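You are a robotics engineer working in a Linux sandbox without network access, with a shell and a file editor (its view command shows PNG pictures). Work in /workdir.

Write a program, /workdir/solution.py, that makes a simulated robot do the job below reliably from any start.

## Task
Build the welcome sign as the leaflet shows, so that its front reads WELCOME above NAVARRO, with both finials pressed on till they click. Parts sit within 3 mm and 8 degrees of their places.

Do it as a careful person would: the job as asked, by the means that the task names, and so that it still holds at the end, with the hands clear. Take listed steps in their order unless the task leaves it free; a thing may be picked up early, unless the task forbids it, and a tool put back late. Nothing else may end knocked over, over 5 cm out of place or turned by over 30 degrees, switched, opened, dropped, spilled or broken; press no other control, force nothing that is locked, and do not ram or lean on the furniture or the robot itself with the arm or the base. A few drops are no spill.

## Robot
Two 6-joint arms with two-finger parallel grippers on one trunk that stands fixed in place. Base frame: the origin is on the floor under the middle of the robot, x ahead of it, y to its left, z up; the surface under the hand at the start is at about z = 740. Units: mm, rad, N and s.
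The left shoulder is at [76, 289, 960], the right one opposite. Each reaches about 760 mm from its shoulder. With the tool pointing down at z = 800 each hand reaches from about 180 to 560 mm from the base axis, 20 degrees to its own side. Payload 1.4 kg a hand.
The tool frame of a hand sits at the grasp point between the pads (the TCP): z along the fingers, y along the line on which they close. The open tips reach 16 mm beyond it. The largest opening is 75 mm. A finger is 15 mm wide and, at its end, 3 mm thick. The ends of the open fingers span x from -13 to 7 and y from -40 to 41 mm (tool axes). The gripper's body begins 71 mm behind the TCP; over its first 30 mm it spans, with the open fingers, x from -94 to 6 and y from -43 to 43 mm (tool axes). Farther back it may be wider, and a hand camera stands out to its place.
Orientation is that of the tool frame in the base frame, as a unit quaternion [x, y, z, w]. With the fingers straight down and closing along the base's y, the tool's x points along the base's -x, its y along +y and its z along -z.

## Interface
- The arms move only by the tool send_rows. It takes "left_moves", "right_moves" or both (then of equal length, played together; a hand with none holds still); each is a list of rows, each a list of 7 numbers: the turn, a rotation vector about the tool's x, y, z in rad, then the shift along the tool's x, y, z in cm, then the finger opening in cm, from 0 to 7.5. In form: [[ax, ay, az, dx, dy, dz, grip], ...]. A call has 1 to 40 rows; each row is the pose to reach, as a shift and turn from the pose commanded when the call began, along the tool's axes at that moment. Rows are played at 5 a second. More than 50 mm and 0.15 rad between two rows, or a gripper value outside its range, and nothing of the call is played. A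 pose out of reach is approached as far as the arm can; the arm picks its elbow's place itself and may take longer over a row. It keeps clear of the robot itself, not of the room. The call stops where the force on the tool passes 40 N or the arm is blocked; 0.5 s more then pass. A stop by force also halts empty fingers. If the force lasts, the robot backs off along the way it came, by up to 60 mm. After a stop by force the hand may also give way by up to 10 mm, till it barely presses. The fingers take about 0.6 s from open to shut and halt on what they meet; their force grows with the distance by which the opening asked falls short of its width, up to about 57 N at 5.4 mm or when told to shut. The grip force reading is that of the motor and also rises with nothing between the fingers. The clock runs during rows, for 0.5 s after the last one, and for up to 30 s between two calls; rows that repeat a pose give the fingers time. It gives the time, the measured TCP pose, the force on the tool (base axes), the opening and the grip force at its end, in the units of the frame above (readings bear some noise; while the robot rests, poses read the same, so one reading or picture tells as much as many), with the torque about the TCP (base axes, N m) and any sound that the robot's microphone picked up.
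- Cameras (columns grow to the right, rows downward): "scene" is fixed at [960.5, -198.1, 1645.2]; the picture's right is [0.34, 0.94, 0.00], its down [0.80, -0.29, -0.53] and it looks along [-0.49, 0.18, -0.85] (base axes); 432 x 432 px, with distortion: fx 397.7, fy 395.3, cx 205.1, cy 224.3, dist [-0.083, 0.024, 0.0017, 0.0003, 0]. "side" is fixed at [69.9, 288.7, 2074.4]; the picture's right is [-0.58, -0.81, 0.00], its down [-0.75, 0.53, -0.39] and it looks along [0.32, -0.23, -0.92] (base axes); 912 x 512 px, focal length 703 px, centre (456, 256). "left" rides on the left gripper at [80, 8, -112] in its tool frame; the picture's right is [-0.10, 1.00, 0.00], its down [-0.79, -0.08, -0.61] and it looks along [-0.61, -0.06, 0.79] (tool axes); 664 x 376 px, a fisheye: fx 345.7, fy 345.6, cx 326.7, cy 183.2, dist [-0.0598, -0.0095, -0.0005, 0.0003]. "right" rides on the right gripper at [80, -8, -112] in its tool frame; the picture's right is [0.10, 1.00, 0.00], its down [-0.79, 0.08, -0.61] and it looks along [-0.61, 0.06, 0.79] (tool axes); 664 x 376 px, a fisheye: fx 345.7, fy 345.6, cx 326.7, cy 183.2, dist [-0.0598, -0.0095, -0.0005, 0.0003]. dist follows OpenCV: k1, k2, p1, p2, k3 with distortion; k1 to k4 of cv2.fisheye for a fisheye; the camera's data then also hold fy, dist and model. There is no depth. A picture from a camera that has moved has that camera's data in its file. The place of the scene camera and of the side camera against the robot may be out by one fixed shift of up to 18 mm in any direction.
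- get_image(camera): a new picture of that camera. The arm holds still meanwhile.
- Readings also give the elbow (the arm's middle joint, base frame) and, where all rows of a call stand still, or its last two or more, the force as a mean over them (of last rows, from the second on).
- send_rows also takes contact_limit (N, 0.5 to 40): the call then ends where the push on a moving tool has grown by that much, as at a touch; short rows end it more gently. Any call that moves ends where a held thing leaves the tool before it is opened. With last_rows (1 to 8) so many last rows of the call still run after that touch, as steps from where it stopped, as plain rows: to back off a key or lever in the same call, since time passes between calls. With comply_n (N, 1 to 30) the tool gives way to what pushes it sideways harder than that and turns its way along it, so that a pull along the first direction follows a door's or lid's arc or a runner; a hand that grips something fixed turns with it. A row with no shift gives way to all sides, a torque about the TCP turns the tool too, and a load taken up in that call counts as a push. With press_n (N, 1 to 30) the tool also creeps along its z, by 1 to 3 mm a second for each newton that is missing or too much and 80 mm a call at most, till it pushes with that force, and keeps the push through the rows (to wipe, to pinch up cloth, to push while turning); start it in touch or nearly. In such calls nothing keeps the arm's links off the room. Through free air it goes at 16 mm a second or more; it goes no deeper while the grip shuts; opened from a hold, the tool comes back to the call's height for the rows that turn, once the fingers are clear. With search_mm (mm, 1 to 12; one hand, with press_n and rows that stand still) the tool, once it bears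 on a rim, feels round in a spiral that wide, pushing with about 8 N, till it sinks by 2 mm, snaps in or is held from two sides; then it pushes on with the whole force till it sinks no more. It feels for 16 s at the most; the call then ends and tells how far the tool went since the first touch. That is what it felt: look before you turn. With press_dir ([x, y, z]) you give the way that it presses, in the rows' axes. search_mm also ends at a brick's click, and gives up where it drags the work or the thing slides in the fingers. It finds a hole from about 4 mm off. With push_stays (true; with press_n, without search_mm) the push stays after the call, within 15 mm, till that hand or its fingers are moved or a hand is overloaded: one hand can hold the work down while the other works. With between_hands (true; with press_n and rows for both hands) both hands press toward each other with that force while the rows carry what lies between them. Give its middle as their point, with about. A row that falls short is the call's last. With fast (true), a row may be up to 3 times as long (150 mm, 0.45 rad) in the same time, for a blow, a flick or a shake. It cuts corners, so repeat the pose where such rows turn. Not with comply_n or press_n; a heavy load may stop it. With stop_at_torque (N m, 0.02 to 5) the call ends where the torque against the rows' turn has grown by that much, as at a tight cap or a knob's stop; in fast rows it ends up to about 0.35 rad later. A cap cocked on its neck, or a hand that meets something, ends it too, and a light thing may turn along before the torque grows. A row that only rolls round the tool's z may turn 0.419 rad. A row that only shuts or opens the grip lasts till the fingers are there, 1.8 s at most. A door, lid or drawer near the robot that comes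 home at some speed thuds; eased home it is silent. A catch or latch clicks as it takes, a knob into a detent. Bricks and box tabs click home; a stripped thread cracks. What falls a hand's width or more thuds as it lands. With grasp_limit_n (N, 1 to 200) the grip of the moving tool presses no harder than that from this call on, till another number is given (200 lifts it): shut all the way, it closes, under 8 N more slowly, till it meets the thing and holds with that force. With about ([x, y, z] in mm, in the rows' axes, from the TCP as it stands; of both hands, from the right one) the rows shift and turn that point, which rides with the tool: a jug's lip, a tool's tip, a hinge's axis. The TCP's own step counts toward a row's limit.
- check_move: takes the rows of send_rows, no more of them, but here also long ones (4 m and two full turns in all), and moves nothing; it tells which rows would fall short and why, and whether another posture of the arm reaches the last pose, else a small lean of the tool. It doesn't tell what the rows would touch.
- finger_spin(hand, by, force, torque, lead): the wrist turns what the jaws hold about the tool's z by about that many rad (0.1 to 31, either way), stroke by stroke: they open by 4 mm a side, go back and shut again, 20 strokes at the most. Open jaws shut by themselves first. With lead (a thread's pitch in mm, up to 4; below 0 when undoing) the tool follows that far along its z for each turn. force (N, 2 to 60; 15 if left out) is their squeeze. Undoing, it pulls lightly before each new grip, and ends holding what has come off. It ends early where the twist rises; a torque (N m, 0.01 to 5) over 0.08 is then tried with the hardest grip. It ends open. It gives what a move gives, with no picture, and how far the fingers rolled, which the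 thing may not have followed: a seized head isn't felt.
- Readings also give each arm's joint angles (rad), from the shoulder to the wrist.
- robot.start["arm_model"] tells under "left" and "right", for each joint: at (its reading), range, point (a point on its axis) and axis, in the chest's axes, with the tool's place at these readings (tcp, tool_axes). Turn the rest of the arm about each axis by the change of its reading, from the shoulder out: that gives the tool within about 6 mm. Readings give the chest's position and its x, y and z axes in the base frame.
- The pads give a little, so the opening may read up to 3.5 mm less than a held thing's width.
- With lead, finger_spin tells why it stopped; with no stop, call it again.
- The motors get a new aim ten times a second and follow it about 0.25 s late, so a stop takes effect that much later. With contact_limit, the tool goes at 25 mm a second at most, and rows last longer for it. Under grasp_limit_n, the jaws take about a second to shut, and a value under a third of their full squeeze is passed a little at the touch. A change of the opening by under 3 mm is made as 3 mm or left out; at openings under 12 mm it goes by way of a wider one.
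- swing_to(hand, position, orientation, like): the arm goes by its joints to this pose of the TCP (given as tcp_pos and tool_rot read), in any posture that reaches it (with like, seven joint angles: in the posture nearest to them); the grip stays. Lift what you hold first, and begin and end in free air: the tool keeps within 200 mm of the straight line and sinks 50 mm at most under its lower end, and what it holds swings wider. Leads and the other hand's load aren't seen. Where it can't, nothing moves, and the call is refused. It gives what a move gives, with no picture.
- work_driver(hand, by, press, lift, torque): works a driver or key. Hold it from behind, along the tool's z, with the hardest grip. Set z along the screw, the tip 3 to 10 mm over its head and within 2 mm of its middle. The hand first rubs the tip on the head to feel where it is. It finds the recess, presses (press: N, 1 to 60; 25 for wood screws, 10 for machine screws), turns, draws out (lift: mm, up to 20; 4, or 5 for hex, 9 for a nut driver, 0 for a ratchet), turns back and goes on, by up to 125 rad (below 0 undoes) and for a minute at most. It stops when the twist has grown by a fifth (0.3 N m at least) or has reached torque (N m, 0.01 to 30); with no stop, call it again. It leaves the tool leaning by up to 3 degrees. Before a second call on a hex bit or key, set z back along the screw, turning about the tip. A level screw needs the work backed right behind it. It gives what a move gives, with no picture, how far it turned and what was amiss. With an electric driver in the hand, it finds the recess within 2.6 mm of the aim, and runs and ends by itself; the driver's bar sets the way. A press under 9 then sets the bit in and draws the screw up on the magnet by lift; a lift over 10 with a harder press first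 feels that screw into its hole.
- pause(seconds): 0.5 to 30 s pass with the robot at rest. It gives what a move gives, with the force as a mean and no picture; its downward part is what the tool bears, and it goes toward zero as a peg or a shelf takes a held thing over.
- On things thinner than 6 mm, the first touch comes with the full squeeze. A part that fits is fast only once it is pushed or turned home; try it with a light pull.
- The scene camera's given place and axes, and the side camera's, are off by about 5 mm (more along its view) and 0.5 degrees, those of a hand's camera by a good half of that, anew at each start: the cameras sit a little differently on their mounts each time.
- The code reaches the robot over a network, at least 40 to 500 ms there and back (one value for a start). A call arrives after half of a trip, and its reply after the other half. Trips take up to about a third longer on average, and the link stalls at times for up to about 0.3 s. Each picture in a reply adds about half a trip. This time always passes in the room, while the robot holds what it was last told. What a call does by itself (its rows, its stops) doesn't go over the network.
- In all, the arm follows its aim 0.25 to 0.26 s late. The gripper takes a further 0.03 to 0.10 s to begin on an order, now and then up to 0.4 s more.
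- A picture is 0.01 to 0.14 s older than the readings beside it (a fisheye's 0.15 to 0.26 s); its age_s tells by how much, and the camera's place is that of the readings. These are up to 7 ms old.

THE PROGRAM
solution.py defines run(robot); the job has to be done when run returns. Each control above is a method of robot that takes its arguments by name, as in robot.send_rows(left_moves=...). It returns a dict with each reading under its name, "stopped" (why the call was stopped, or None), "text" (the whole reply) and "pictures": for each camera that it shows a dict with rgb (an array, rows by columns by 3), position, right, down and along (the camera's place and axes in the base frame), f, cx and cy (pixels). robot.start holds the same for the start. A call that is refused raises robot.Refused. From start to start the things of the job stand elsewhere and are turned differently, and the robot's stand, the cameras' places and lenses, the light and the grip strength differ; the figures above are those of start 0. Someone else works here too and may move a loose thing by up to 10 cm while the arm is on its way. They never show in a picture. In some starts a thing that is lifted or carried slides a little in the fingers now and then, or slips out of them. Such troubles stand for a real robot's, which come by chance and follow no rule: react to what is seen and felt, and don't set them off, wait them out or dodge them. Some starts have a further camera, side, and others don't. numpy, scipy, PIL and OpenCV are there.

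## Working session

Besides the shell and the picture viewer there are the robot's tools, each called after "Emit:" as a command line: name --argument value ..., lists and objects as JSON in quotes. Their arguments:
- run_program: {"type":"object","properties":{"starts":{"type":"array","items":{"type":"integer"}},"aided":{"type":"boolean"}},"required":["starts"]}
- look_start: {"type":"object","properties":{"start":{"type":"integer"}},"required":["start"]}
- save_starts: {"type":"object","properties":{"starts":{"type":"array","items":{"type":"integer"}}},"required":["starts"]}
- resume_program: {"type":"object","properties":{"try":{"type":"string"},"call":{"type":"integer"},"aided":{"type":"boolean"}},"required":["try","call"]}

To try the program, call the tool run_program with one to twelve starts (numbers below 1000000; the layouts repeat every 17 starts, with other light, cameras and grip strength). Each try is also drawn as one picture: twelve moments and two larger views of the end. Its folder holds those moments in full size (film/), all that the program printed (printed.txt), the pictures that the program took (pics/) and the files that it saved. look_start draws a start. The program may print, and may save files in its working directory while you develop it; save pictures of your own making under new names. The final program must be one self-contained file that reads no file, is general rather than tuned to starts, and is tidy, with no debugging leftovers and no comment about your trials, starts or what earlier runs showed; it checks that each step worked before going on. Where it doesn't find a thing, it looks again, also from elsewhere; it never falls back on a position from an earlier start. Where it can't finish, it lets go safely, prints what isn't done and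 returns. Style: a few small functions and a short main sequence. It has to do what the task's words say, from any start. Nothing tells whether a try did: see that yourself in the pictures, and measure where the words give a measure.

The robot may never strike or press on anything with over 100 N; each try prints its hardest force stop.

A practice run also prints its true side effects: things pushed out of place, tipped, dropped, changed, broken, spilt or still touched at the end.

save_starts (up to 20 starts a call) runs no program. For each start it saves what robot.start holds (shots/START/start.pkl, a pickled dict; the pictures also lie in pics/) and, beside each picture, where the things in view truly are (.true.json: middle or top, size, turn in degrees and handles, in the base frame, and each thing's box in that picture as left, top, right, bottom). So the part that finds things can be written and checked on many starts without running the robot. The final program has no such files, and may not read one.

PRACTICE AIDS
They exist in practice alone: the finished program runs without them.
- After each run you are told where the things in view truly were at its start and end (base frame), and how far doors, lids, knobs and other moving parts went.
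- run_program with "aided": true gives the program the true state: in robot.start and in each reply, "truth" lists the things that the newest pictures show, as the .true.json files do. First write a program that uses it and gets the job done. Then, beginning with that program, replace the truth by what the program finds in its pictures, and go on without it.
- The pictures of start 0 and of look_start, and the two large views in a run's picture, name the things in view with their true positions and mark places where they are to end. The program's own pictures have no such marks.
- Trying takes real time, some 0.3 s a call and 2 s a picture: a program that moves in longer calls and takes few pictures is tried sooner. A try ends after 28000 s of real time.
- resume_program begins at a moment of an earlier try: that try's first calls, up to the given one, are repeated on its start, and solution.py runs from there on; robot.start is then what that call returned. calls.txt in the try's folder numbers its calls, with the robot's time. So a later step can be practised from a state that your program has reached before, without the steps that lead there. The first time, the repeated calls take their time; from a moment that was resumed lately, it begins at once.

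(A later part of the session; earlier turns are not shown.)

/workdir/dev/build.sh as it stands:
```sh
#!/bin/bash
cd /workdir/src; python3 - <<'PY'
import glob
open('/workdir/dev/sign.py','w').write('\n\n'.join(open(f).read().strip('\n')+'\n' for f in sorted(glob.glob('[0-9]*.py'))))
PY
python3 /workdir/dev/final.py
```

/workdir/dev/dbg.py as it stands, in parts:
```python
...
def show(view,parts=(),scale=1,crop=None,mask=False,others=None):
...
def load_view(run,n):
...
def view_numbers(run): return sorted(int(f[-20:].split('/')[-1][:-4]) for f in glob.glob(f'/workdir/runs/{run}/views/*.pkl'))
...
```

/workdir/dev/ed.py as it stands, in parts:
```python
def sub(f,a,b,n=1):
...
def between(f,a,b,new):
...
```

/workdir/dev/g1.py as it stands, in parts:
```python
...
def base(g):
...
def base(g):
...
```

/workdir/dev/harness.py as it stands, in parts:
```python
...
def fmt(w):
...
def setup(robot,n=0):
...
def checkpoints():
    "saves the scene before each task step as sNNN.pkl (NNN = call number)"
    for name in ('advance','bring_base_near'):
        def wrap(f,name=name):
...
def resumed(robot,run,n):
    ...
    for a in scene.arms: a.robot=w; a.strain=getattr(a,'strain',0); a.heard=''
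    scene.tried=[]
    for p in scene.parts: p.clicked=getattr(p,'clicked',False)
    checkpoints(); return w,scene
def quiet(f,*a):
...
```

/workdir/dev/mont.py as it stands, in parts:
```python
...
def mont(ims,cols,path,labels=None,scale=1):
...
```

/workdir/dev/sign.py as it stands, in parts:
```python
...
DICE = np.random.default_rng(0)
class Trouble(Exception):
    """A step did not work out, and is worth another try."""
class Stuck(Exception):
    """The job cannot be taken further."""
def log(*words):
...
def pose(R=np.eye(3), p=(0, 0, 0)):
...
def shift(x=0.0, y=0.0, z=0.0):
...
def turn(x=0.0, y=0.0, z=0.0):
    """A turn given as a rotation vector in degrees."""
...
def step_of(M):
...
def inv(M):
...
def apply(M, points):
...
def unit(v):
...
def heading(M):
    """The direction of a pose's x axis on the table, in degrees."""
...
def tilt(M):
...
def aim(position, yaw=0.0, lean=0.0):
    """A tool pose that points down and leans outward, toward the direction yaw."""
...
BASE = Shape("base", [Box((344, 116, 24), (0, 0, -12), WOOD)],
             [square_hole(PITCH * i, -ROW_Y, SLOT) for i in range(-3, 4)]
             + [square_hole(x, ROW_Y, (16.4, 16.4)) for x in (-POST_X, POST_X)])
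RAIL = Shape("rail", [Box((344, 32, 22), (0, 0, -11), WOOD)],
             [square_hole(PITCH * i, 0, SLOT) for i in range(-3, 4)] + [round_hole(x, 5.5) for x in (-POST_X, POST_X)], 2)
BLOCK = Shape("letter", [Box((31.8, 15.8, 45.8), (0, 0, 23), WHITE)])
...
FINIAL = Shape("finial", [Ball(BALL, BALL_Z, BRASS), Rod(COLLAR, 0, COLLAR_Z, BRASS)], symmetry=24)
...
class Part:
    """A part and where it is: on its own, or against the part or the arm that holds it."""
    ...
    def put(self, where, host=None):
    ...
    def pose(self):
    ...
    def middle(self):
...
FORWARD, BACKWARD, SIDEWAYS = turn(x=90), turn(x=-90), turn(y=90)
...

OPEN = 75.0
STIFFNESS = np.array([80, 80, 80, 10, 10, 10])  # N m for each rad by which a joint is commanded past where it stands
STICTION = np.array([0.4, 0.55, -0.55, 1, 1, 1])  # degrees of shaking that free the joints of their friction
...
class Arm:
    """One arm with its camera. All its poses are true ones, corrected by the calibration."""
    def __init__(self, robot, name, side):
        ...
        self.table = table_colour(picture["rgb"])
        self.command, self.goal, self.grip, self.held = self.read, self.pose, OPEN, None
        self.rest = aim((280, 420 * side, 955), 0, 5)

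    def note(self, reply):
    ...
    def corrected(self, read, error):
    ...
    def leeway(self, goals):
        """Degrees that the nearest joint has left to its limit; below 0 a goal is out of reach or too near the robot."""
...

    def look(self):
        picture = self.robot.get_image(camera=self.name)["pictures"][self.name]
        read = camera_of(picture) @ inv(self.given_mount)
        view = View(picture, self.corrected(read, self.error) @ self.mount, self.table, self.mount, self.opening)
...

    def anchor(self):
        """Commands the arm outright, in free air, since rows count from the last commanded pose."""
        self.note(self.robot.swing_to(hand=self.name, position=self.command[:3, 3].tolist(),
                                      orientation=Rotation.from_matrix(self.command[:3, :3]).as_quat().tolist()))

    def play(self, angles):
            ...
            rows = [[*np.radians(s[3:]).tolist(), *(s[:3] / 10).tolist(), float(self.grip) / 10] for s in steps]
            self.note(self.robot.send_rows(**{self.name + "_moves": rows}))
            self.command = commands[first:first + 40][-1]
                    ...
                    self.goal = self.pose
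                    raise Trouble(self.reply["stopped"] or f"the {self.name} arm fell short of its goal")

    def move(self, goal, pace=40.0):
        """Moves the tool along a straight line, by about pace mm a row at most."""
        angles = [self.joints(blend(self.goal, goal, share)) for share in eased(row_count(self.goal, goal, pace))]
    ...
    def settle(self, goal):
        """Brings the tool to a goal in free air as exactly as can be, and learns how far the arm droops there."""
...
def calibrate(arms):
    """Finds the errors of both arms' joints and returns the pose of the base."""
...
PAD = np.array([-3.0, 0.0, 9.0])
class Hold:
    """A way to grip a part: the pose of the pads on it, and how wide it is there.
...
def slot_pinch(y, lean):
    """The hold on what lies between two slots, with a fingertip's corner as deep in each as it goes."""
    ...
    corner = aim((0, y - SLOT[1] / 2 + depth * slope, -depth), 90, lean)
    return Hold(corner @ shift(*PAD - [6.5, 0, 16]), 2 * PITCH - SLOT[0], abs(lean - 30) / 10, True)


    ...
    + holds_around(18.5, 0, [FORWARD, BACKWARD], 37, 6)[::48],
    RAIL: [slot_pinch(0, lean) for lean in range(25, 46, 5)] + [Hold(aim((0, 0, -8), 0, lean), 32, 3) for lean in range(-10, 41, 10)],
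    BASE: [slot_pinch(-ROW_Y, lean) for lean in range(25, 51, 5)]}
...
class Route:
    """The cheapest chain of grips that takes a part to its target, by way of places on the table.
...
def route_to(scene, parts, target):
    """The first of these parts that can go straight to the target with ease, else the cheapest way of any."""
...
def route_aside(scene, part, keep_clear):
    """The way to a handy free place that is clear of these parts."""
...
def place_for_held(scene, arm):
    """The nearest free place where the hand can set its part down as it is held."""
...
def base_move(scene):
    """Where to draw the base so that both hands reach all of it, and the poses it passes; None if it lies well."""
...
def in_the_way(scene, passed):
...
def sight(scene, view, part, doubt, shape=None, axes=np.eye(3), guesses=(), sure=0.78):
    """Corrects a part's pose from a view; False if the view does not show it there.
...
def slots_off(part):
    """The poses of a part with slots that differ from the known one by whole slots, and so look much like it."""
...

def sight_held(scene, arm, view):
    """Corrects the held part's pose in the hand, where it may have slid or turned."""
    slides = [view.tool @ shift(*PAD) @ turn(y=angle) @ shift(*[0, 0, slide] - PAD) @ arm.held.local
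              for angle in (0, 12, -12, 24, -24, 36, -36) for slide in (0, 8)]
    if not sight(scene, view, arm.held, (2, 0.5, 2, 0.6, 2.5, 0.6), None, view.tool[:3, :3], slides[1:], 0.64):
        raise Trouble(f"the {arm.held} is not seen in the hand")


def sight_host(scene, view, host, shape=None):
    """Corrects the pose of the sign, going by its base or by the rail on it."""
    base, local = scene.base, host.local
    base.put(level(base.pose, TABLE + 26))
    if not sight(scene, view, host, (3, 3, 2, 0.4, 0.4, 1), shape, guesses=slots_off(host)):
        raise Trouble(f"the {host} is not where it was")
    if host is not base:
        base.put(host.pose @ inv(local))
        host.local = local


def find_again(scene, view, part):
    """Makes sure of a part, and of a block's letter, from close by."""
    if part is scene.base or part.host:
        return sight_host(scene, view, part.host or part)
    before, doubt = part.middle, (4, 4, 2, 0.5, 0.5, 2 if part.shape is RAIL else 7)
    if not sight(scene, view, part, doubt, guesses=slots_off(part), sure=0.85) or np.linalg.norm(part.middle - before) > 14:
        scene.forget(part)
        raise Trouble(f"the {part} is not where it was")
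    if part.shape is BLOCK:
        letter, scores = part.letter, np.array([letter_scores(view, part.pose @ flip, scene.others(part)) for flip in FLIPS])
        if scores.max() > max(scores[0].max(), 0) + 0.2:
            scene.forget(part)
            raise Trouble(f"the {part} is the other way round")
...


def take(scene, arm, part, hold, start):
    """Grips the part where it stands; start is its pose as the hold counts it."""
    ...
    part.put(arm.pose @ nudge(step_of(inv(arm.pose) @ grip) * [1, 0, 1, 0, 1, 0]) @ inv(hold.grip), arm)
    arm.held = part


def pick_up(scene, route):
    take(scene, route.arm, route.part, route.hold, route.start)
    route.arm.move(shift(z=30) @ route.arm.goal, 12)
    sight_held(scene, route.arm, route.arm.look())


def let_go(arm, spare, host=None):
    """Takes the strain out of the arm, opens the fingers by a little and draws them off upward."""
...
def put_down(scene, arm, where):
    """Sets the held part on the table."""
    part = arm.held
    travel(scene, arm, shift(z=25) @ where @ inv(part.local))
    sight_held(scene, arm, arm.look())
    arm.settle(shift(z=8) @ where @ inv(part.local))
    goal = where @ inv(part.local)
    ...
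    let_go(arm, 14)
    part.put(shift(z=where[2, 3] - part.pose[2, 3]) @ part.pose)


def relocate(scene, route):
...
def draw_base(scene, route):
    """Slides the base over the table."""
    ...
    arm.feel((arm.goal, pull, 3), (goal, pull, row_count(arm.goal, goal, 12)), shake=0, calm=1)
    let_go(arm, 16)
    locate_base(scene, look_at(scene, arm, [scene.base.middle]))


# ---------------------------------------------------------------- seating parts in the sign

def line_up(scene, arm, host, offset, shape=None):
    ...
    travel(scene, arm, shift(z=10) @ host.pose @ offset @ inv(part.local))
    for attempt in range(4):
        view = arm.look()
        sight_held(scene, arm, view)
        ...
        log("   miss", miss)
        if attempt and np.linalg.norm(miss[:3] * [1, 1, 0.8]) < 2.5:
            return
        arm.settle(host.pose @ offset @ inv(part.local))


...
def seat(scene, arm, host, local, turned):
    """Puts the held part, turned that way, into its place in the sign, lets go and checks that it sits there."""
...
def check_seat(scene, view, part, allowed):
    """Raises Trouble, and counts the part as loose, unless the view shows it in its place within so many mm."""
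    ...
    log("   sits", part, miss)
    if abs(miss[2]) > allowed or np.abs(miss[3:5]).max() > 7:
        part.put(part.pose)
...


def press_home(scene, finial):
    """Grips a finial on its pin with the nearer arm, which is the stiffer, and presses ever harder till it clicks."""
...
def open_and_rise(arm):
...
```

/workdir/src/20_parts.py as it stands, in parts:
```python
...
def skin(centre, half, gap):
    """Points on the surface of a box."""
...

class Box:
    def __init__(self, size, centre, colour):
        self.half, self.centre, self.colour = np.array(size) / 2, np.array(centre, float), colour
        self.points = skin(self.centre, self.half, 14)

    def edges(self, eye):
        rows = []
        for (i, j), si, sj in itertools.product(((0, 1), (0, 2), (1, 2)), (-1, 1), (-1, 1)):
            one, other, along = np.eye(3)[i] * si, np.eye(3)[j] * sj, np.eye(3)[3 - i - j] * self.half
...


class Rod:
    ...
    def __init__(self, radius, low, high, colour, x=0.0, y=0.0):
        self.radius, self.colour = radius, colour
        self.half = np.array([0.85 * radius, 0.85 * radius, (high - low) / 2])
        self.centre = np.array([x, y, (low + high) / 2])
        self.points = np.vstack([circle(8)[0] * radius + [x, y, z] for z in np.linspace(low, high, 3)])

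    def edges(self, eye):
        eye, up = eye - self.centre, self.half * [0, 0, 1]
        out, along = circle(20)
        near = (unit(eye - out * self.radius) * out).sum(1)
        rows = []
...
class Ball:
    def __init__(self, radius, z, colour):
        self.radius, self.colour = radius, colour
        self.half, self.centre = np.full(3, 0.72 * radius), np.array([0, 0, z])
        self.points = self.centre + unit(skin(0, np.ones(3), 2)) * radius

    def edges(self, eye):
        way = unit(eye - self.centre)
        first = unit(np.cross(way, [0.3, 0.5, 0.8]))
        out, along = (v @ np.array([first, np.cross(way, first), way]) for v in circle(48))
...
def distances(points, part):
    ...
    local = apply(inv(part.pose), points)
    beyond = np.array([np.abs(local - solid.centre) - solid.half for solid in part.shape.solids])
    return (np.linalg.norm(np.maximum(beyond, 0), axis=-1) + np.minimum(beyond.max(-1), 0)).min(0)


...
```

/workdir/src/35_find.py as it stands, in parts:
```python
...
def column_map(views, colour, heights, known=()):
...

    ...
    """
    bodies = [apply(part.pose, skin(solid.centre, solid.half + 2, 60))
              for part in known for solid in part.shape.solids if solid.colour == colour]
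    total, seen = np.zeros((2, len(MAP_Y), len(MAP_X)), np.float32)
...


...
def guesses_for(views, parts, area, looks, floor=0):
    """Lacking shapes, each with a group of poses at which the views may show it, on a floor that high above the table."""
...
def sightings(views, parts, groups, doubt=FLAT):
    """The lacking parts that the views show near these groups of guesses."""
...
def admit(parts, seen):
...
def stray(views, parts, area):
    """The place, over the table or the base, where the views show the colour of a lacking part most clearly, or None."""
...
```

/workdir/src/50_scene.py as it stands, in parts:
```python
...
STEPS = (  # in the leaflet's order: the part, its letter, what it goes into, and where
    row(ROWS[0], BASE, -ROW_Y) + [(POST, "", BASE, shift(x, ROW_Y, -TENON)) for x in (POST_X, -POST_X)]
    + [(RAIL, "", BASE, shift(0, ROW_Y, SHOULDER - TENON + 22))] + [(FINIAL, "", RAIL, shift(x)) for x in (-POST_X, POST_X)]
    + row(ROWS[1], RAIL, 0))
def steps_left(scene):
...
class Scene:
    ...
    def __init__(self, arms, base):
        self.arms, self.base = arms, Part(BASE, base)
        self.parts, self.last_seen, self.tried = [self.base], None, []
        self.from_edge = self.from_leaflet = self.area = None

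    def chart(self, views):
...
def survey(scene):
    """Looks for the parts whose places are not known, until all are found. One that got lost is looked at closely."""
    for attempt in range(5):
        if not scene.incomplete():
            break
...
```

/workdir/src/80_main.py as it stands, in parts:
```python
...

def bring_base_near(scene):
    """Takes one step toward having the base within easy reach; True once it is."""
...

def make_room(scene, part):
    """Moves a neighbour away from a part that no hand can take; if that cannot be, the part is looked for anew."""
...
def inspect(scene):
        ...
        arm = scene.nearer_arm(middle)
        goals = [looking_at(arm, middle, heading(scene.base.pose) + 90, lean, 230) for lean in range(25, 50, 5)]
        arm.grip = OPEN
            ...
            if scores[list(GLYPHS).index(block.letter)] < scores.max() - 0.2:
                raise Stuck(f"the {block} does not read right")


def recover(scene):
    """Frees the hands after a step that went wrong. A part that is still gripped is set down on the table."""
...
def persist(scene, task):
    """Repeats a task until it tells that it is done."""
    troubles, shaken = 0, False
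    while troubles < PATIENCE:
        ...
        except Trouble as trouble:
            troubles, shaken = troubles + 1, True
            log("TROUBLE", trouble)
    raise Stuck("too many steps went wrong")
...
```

```bash
cd /workdir; python3 - <<'EOF'
import sys; sys.path.insert(0,'/workdir/dev')
from ed import *
# arm
sub('40_arm.py','''        self.command, self.goal, self.grip, self.held = self.read, self.pose, OPEN, None
''','''        self.command, self.goal, self.grip, self.held, self.hold = self.read, self.pose, OPEN, None, None
''')
sub('40_arm.py','''    def look(self):
        picture = self.robot.get_image(camera=self.name)["pictures"][self.name]
''','''    def call(self, control, **arguments):
        try:
            return getattr(self.robot, control)(**arguments)
        except self.robot.Refused as refusal:
            self.goal = self.corrected(self.command, self.error)
            raise Trouble(f"{control} was refused: {refusal}") from refusal

    def look(self):
        picture = self.call("get_image", camera=self.name)["pictures"][self.name]
''')
sub('40_arm.py','''        self.note(self.robot.swing_to(hand=self.name, position=self.command[:3, 3].tolist(),
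                                      orientation=Rotation.from_matrix(self.command[:3, :3]).as_quat().tolist()))
''','''        self.note(self.call("swing_to", hand=self.name, position=self.command[:3, 3].tolist(),
                            orientation=Rotation.from_matrix(self.command[:3, :3]).as_quat().tolist()))
''')
sub('40_arm.py','self.note(self.robot.send_rows(**{self.name + "_moves": rows}))','self.note(self.call("send_rows", **{self.name + "_moves": rows}))')
sub('40_arm.py','''arm fell short of its goal")
''','''arm fell short of its goal")
        if self.held and self.opening < EMPTY:
            raise Trouble(f"the {self.held} has slipped out of the fingers")
''')
sub('40_arm.py','OPEN = 75.0\n','OPEN, EMPTY = 75.0, 6.0\n')
# moves
between('70_moves.py','def sight_held','def sight_host','''def sight_held(scene, arm, view):
    """Corrects the held part's pose in the hand, where it may have slid or turned; False if it is not seen there."""
    slides = [view.tool @ shift(*PAD) @ turn(y=angle) @ shift(*[0, 0, slide] - PAD) @ arm.held.local
              for angle in (0, 12, -12, 24, -24, 36, -36) for slide in (0, 8)]
    return sight(scene, view, arm.held, (2, 0.5, 2, 0.6, 2.5, 0.6), None, view.tool[:3, :3], slides[1:], 0.64)


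def check_hold(scene, arm, view):
    """Raises Trouble unless the view shows the held part much as it was taken."""
    seen = sight_held(scene, arm, view)
    slide = step_of(shift(*-PAD) @ arm.held.local @ arm.hold.grip @ shift(*PAD))
    if not seen or np.linalg.norm(slide[:3]) > 9 or np.linalg.norm(slide[3:]) > 15:
        raise Trouble(f"the {arm.held} has slid in the fingers")


''')
between('70_moves.py','def find_again','    if part.shape is BLOCK:','''def find_again(scene, view, part):
    """Makes sure of a part, and of a block's letter, from close by."""
    if part is scene.base:
        return sight_host(scene, view, part)
    if part.host:
        return check_seat(scene, view, part, 8)
    slant = 0.5 if tilt(part.pose) < 3 else 2
    before, doubt = part.middle, (4, 4, 2, slant, slant, 2 if part.shape is RAIL else 7)
    if not sight(scene, view, part, doubt, guesses=slots_off(part), sure=0.85) or np.linalg.norm(part.middle - before) > 14:
        scene.forget(part)
        raise Trouble(f"the {part} is not where it was")
''')
sub('70_moves.py','''    arm.held = part


def pick_up''','''    arm.held, arm.hold = part, hold


def pick_up''')
sub('70_moves.py','    sight_held(scene, route.arm, route.arm.look())','    check_hold(scene, route.arm, route.arm.look())')
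sub('70_moves.py','''    """Sets the held part on the table."""
    part = arm.held
    travel(scene, arm, shift(z=25) @ where @ inv(part.local))
    sight_held(scene, arm, arm.look())
''','''    """Sets the held part on the table. If it was not seen in the hand, it has to be looked for afterwards."""
    part = arm.held
    travel(scene, arm, shift(z=25) @ where @ inv(part.local))
    seen = sight_held(scene, arm, arm.look())
    tool = where @ inv(part.local)
    if arm.leeway(tool) < -3 or scene.room_for_hand(arm, tool, arm.opening, [part], False) < -3:
        raise Trouble(f"the {part} cannot be set down there as it is held")
''')
sub('70_moves.py','''    part.put(shift(z=where[2, 3] - part.pose[2, 3]) @ part.pose)
''','''    part.put(shift(*(part.middle - Part(part.shape, where).middle)[:2]) @ where)
    if not seen:
        scene.forget(part)
''')
sub('70_moves.py','scene.room_for_hand(arm, tool, arm.opening, [part], False) < -3','scene.room_for_hand(arm, tool, arm.opening) < -3')
sub('70_moves.py','''        sight_held(scene, arm, view)
        sight_host''','''        check_hold(scene, arm, view)
        sight_host''')
sub('70_moves.py','''        if attempt and np.linalg.norm(miss[:3] * [1, 1, 0.8]) < 2.5:
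            return
        arm.settle(host.pose @ offset @ inv(part.local))
''','''        if attempt and np.linalg.norm(miss[:3] * [1, 1, 0.8]) < 2 + attempt / 2:
            return
        arm.settle(host.pose @ offset @ inv(part.local))
    raise Trouble(f"the {part} cannot be lined up with its place")
''')
sub('70_moves.py','    for attempt in range(4):\n        view = arm.look()','    for attempt in range(5):\n        view = arm.look()')
sub('70_moves.py','''    if abs(miss[2]) > allowed or np.abs(miss[3:5]).max() > 7:''','''    if abs(miss[2]) > allowed or (np.abs(miss[3:5]).max() > 7 and part.shape is not FINIAL):''')
sub('70_moves.py','''    let_go(arm, 16)
    locate_base(scene, look_at(scene, arm, [scene.base.middle]))
''','''    let_go(arm, 16)
    locate_base(scene, look_at(scene, arm, [scene.base.middle]))
    if np.linalg.norm((scene.base.pose - route.end)[:3, 3]) > 35:
        raise Trouble("the base did not follow the hand")
''')
sub('60_plan.py','''    RAIL: [slot_pinch(0, lean) for lean in range(25, 46, 5)] + [Hold(aim((0, 0, -8), 0, lean), 32, 3) for lean in range(-10, 41, 10)],''',
'''    RAIL: [slot_pinch(0, lean) for lean in (25, 30, 35, 40, 45, 52)] + [Hold(aim((0, 0, -8), 0, lean), 32, 3) for lean in range(-10, 41, 10)]
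    + [Hold(shift(z=-11) @ side @ aim((0, 0, 10), 0, lean), 22, 3) for side in (FORWARD, BACKWARD) for lean in range(-10, 41, 10)],''')
sub('60_plan.py','abs(lean - 30) / 10, True)','abs(lean - 30) / 10, lean < 51)')
between('80_main.py','def bring_base_near','def make_room','''def draw_base_near(scene):
    """Takes one step toward having the base within easy reach; False if there is none to take."""
    passed = base_move(scene)
    for part in in_the_way(scene, passed):
        route = route_aside(scene, part, passed)
        if route:
            relocate(scene, route)
            return True
    route = Route(scene, scene.base, passed[-1].pose) if passed and not in_the_way(scene, passed) else None
    if route:
        draw_base(scene, route)
    return bool(route)


def sits_at(part, seat):
    """Whether a loose part has come to sit in this seat."""
    misses = [step_of(inv(seat) @ part.pose @ turned) for turned in part.shape.turns]
    return any(np.linalg.norm(miss[:2]) < 6 and abs(miss[2]) < 4 and np.linalg.norm(miss[3:]) < 10 for miss in misses)


def advance(scene):
    """Makes the next move of the assembly."""
    if len(steps_left(scene)) == len(STEPS) and draw_base_near(scene):
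        return
    for finial in scene.all(FINIAL):
        if finial.host and not finial.clicked:
            return press_home(scene, finial)
    if not steps_left(scene):
        return inspect(scene)
    shape, letter, host, local = steps_left(scene)[0]
    host = scene.all(host)[0]
    loose = sorted((part for part in scene.all(shape) if part.letter == letter and not part.host), key=lambda part: -part.middle[1])
    for part in loose:
        if sits_at(part, host.pose @ local):
            return part.put(host.pose @ local, host)
    route = route_to(scene, loose, host.pose @ local)
    if not route:
        return make_room(scene, loose[0])
    if not route.arrives:
        return relocate(scene, route)
    pick_up(scene, route)
    seat(scene, route.arm, host, local, inv(host.pose @ local) @ route.end)


''')
sub('80_main.py','''heading(scene.base.pose) + 90, lean, 230) for''','''heading(scene.base.pose) + 90, lean, DICE.uniform(220, 250)) for''')
sub('80_main.py','''does not read right")
''','''does not read right")
    scene.finished = True
''')
sub('50_scene.py','self.parts, self.last_seen, self.tried = [self.base], None, []','self.parts, self.last_seen, self.tried, self.finished = [self.base], None, [], False')
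between('80_main.py','def recover(',None,'''def free_hands(scene):
    """Frees the hands after a step that went wrong. A part that is still gripped is set down on the table."""
    for arm in scene.arms:
        if arm.held is scene.base:
            arm.held = scene.base.put(scene.base.pose)
        if arm.held and arm.opening < EMPTY:
            scene.forget(arm.held)
        if arm.held:
            arm.move(shift(z=30) @ arm.goal, 12)
            put_down(scene, arm, place_for_held(scene, arm))
        if arm.grip == 0 or scene.room_for_hand(arm, arm.goal, arm.opening) < 10:
            open_and_rise(arm)


def assemble(scene):
    """Works through the steps. After one that went wrong, the hands are freed and the base is located anew."""
    troubles, shaken = [], False
    while not scene.finished:
        try:
            if shaken:
                free_hands(scene)
                locate_base(scene, look_at(scene, scene.nearer_arm(scene.base.middle), [scene.base.middle]))
            shaken = False
            survey(scene)
            advance(scene)
            scene.tried.clear()
        except Trouble as trouble:
            log("TROUBLE", trouble)
            troubles, shaken = troubles + [trouble], True
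            if len(troubles) > PATIENCE:
                raise Stuck(trouble) from trouble


def clear_away(scene):
    """Empties both hands and takes them away from the sign."""
    for _ in range(3):
        with contextlib.suppress(Trouble):
            free_hands(scene)
            for arm in scene.arms:
                travel(scene, arm, arm.rest)
            return


def run(robot):
    arms = [Arm(robot, "left", 1), Arm(robot, "right", -1)]
    try:
        scene = Scene(arms, calibrate(arms))
    except Trouble as trouble:
        return print(f"The sign is not begun: {trouble}.")
    try:
        assemble(scene)
        print("The sign is built.")
    except Stuck as reason:
        left = [f"{shape.name} {letter}".strip() for shape, letter, _, _ in steps_left(scene)]
        print(f"The sign is not done: {reason}. Still to be put in: {', '.join(left) or 'nothing'}.")
    finally:
        clear_away(scene)
''')
sub('80_main.py','''    troubles, shaken = [], False''','''    troubles, shaken = 0, False''')
sub('80_main.py','''troubles, shaken = troubles + [trouble], True
            if len(troubles) > PATIENCE:''','''troubles, shaken = troubles + 1, True
            if troubles > PATIENCE:''')
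s=open('/workdir/dev/harness.py').read()
s=s.replace("for name in ('advance','bring_base_near'):","for name in ('advance',):")
s=s.replace("    scene.tried=[]\n","    scene.tried=[]; scene.finished=False\n")
s+='''
def drops(plan,seed=0):
    "dev only: lets go of the held part at a random moment of its carry; plan(part, count of lifts) says when"
    rng=np.random.default_rng(seed); old=Arm.play; state={'held':None,'rows':None,'n':0}
    def play(arm,angles):
        if arm.held is not state['held'] and (arm.held or arm is state.get('arm')):
            state.update(held=arm.held,arm=arm,rows=None)
            if arm.held and arm.held.shape is not BASE:
                state['n']+=1; state['rows']=plan(arm.held,state['n'],rng)
        if arm.held and state['rows'] is not None:
            k=state['rows']
            if k>=len(angles): state['rows']-=len(angles)
            else:
                state['rows']=None; part=arm.held
                if k>1: old(arm,angles[:k-1])
                arm.grip=arm.opening+6; arm.held=None
                old(arm,angles[max(k-1,0):k+2]); log('DEV DROP',part,part.pose)
                arm.grip=0; old(arm,[angles[min(k+1,len(angles)-1)]]*3); arm.held=part; arm.goal=arm.corrected(arm.command,arm.error)
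                raise Trouble('dev drop')
        return old(arm,angles)
    Arm.play=play
'''
open('/workdir/dev/harness.py','w').write(s)
EOF
bash dev/build.sh; python3 -m pyflakes dev/sign.py 2>&1 | head; cat > dev/drop.py <<'EOF'
import sys; sys.path.insert(0,'/workdir/dev')
from harness import *
def run(robot):
    w=setup(robot); checkpoints(); done=set()
    def plan(part,n,rng):
        key=(part.shape.name,part.letter)
        p={'letter':.22,'post':.5,'finial':.5,'rail':.35}[key[0]]
        if key in done or rng.random()>p: return None
        done.add(key); return int(rng.integers(3,28))
    drops(plan,int(robot.start['left_tcp_pos'][0]*10)); quiet(sign.run,w)
EOF
cp dev/drop.py solution.py
```

```text
python3.13: No module named pyflakes
```

```bash
cd /workdir/dev; cat t16.py; cat > t16.py <<'EOF'
"offline first survey pass"
from harness import *
for run in sys.argv[1:]:
    f=sorted(glob.glob(f'/workdir/runs/{run}/s0*.pkl'))[0]
    n0,ref=pickle.load(open(f,'rb'))
    L=open(f'/workdir/runs/{run}/log.txt').read().splitlines()
    c=int(next(l for l in L[::-1] if 'calibration' in l)[1:].split()[0])
    ns=[n for n in view_numbers(run) if c<n<=n0][:14]
    V=[load_view(run,n) for n in ns]
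    scene=Scene(ref.arms,ref.base.pose); t=time.time(); scene.chart(V)
    admit(scene.parts,sightings(V,scene.parts,guesses_for(V,scene.parts,scene.area,STANDING)))
    bad=[(str(p),min(np.linalg.norm(p.middle-q.middle) for q in ref.all(p.shape)).round()) for p in scene.parts if ref.all(p.shape) and min(np.linalg.norm(p.middle-q.middle) for q in ref.all(p.shape))>4]
    print(run,{s.name:len(scene.all(s)) for s in STOCK},bad,stray(V,scene.parts,scene.area),f'{time.time()-t:.0f}s',np.round([p.support for p in scene.all(FINIAL)+scene.all(POST)],2))
EOF
python3 t16.py 028_start7 028_start13 028_start14 028_start15 028_start16 028_start8
cat > t35.py <<'EOF'
"offline look_into: run checkpoint first_view shape"
from harness import *
run,ck,n=sys.argv[1],int(sys.argv[2]),int(sys.argv[3])
n0,scene=pickle.load(open(f'/workdir/runs/{run}/s{ck:04d}.pkl','rb'))
V=[load_view(run,m) for m in view_numbers(run) if m>=n][:3]
spot=np.array(sys.argv[4:7],float)
p=min(scene.others(scene.base),key=lambda p:np.linalg.norm(p.middle-spot)) if len(sys.argv)<8 else [p for p in scene.parts if str(p)==sys.argv[7] and not p.host][int(sys.argv[8]) if len(sys.argv)>8 else 0]
print('without',p,fmt(p.pose)); scene.parts.remove(p)
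sign.log=lambda *w: print(*map(fmt,w)); sign.look_at=lambda *a: V
t=time.time(); look_into(scene,spot,0); print(time.time()-t)
mont([show(v,scene.parts[-1:],2,(spot,440,440),others=scene.parts) for v in V],3,'/workdir/tmp/a.png')
EOF
python3 t35.py 028_start7 430 425 630 -312 750
```

```text
"offline: first survey pass of runs"
from harness import *
import sys
for run in sys.argv[1:]:
    lo,hi=(48,999) if run<'02' else (50,80)
    if run<'02': n0,(arms,base)=pickle.load(open(f'/workdir/runs/{run}/cal.pkl','rb'))
    else: arms,base=[],None
    if run<'02': lo=n0
    views=[load_view(run,n) for n in view_numbers(run) if lo<n<=hi]
    if base is None: base=max((f for f in (find_base(v,(5,5,2,.4,.4,2)) for v in views) if f),key=lambda f:f.count).pose
    scene=Scene(arms,base); scene.chart(views); locate_base(scene,views)
    cov=[]; sign.log=lambda *w: cov.append(w[-1][0])
    area=scene.area
    t=time.time(); find_parts(views, scene.parts, area, STANDING); t=time.time()-t
    sp=[]
    for i in range(8):
        s=stray(views,scene.parts,area)
        if s is None: break
        sp.append(s[:2].astype(int)); area=area*(from_point(s)>45)
    print(run,f'{t:.0f}s',scene.incomplete(),len(scene.all(BLOCK)),np.sort(cov)[:4],*sp)
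028_start7 {'rail': 1, 'holder': 1, 'letter': 14, 'post': 2, 'finial': 2} [] None 5s [2.46 2.75 2.58 2.19]
028_start13 {'rail': 1, 'holder': 0, 'letter': 14, 'post': 2, 'finial': 2} [('rail', np.float64(5.0)), ('letter', np.float64(7.0))] None 5s [2.6  1.89 1.37 0.69]
028_start14 {'rail': 1, 'holder': 1, 'letter': 14, 'post': 2, 'finial': 2} [('rail', np.float64(4.0)), ('finial', np.float64(6.0))] None 5s [2.67 2.63 2.79 2.74]
028_start15 {'rail': 1, 'holder': 1, 'letter': 14, 'post': 2, 'finial': 2} [('letter', np.float64(10.0)), ('letter', np.float64(10.0))] None 5s [2.61 2.75 1.65 2.63]
028_start16 {'rail': 1, 'holder': 1, 'letter': 14, 'post': 2, 'finial': 2} [('finial', np.float64(5.0))] None 5s [2.51 1.56 2.49 1.59]
028_start8 {'rail': 1, 'holder': 1, 'letter': 13, 'post': 2, 'finial': 2} [] [562. 414. 750.] 5s [2.49 2.76 2.77 2.38]
without finial [ 635.  -300.6  749. ]/-19.6/90.0
stray [ 630. -312.  750.]
   seen finial [ 632.4 -298.   752.2]/-18.8/90.0 2.14
   seen finial [ 636.8 -299.4  747.1]/-20.9/88.4 1.70
found finial [ 632.4 -298.   752.2]/-18.8/90.0 2.14
0.8592979907989502
```

View /workdir/tmp/a.png

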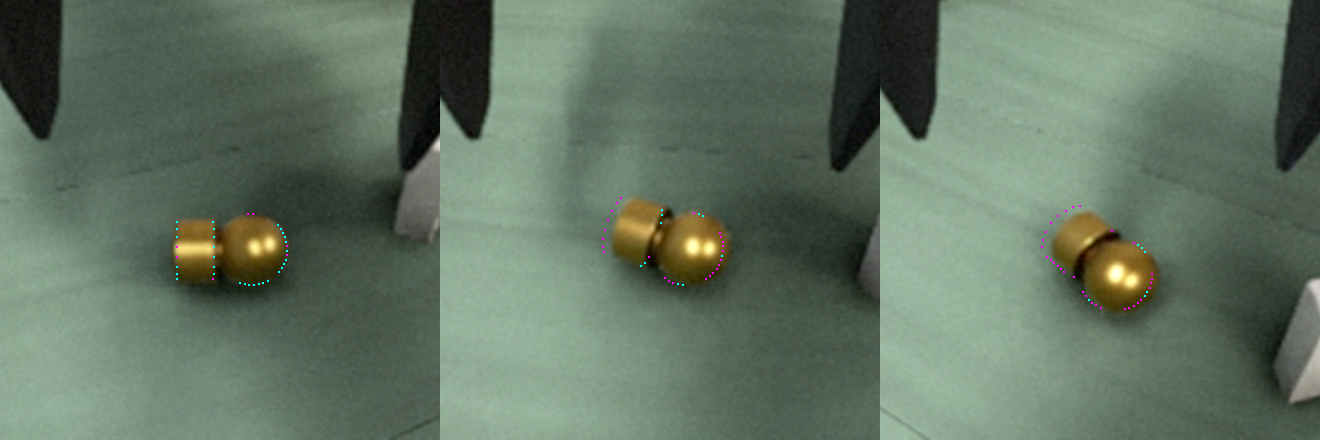

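```bash
cd /workdir; python3 - <<'EOF'
import sys; sys.path.insert(0,'/workdir/dev')
from ed import *
sub('20_parts.py','''class Box:
''','''def outside(beyond):
    """The distance from a solid, given how far points lie beyond its faces along each axis; below 0 within it."""
    return np.linalg.norm(np.maximum(beyond, 0), axis=-1) + np.minimum(beyond.max(-1), 0)


class Box:
''')
sub('20_parts.py','''        self.points = skin(self.centre, self.half, 14)
''','''        self.points = skin(self.centre, self.half, 14)

    def distances(self, points):
        return outside(np.abs(points - self.centre) - self.half)
''')
sub('20_parts.py','0.85 * radius, 0.85 * radius','0.7 * radius, 0.7 * radius')
sub('20_parts.py','''for z in np.linspace(low, high, 3)])
''','''for z in np.linspace(low, high, 3)])

    def distances(self, points):
        x, y, z = np.moveaxis(points - self.centre, -1, 0)
        return outside(np.stack([np.hypot(x, y) - self.radius, np.abs(z) - self.half[2]], -1))
''')
sub('20_parts.py','''unit(skin(0, np.ones(3), 2)) * radius
''','''unit(skin(0, np.ones(3), 2)) * radius

    def distances(self, points):
        return np.linalg.norm(points - self.centre, axis=-1) - self.radius
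''')
sub('20_parts.py','''    beyond = np.array([np.abs(local - solid.centre) - solid.half for solid in part.shape.solids])
    return (np.linalg.norm(np.maximum(beyond, 0), axis=-1) + np.minimum(beyond.max(-1), 0)).min(0)
''','''    return np.min([solid.distances(local) for solid in part.shape.solids], axis=0)
''')
sub('20_parts.py','np.full(3, 0.72 * radius)','np.full(3, 0.62 * radius)')
sub('35_find.py','''    bodies = [apply(part.pose, skin(solid.centre, solid.half + 2, 60))
              for''','''    bodies = [apply(part.pose, solid.points + 2 * np.sign((solid.points - solid.centre).round(3)))
              for''')
EOF
bash dev/build.sh; cd dev; python3 t35.py 028_start7 430 425 630 -312 750; python3 t16.py 028_start7 028_start15 028_start8
```

```text
without finial [ 635.  -300.6  749. ]/-19.6/90.0
stray [ 630. -312.  750.]
   seen finial [ 632.  -297.9  752.2]/-18.2/90.0 2.19
   seen finial [ 636.9 -299.   746.1]/-19.9/87.8 1.72
found finial [ 632.  -297.9  752.2]/-18.2/90.0 2.19
0.9269745349884033
028_start7 {'rail': 1, 'holder': 1, 'letter': 14, 'post': 2, 'finial': 2} [] None 5s [2.56 2.72 2.56 1.53]
028_start15 {'rail': 1, 'holder': 1, 'letter': 14, 'post': 2, 'finial': 2} [('letter', np.float64(10.0)), ('letter', np.float64(10.0))] None 5s [2.65 2.75 1.58 2.63]
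028_start8 {'rail': 1, 'holder': 1, 'letter': 13, 'post': 2, 'finial': 2} [] [562. 414. 750.] 6s [2.56 2.74 2.72 2.37]
```

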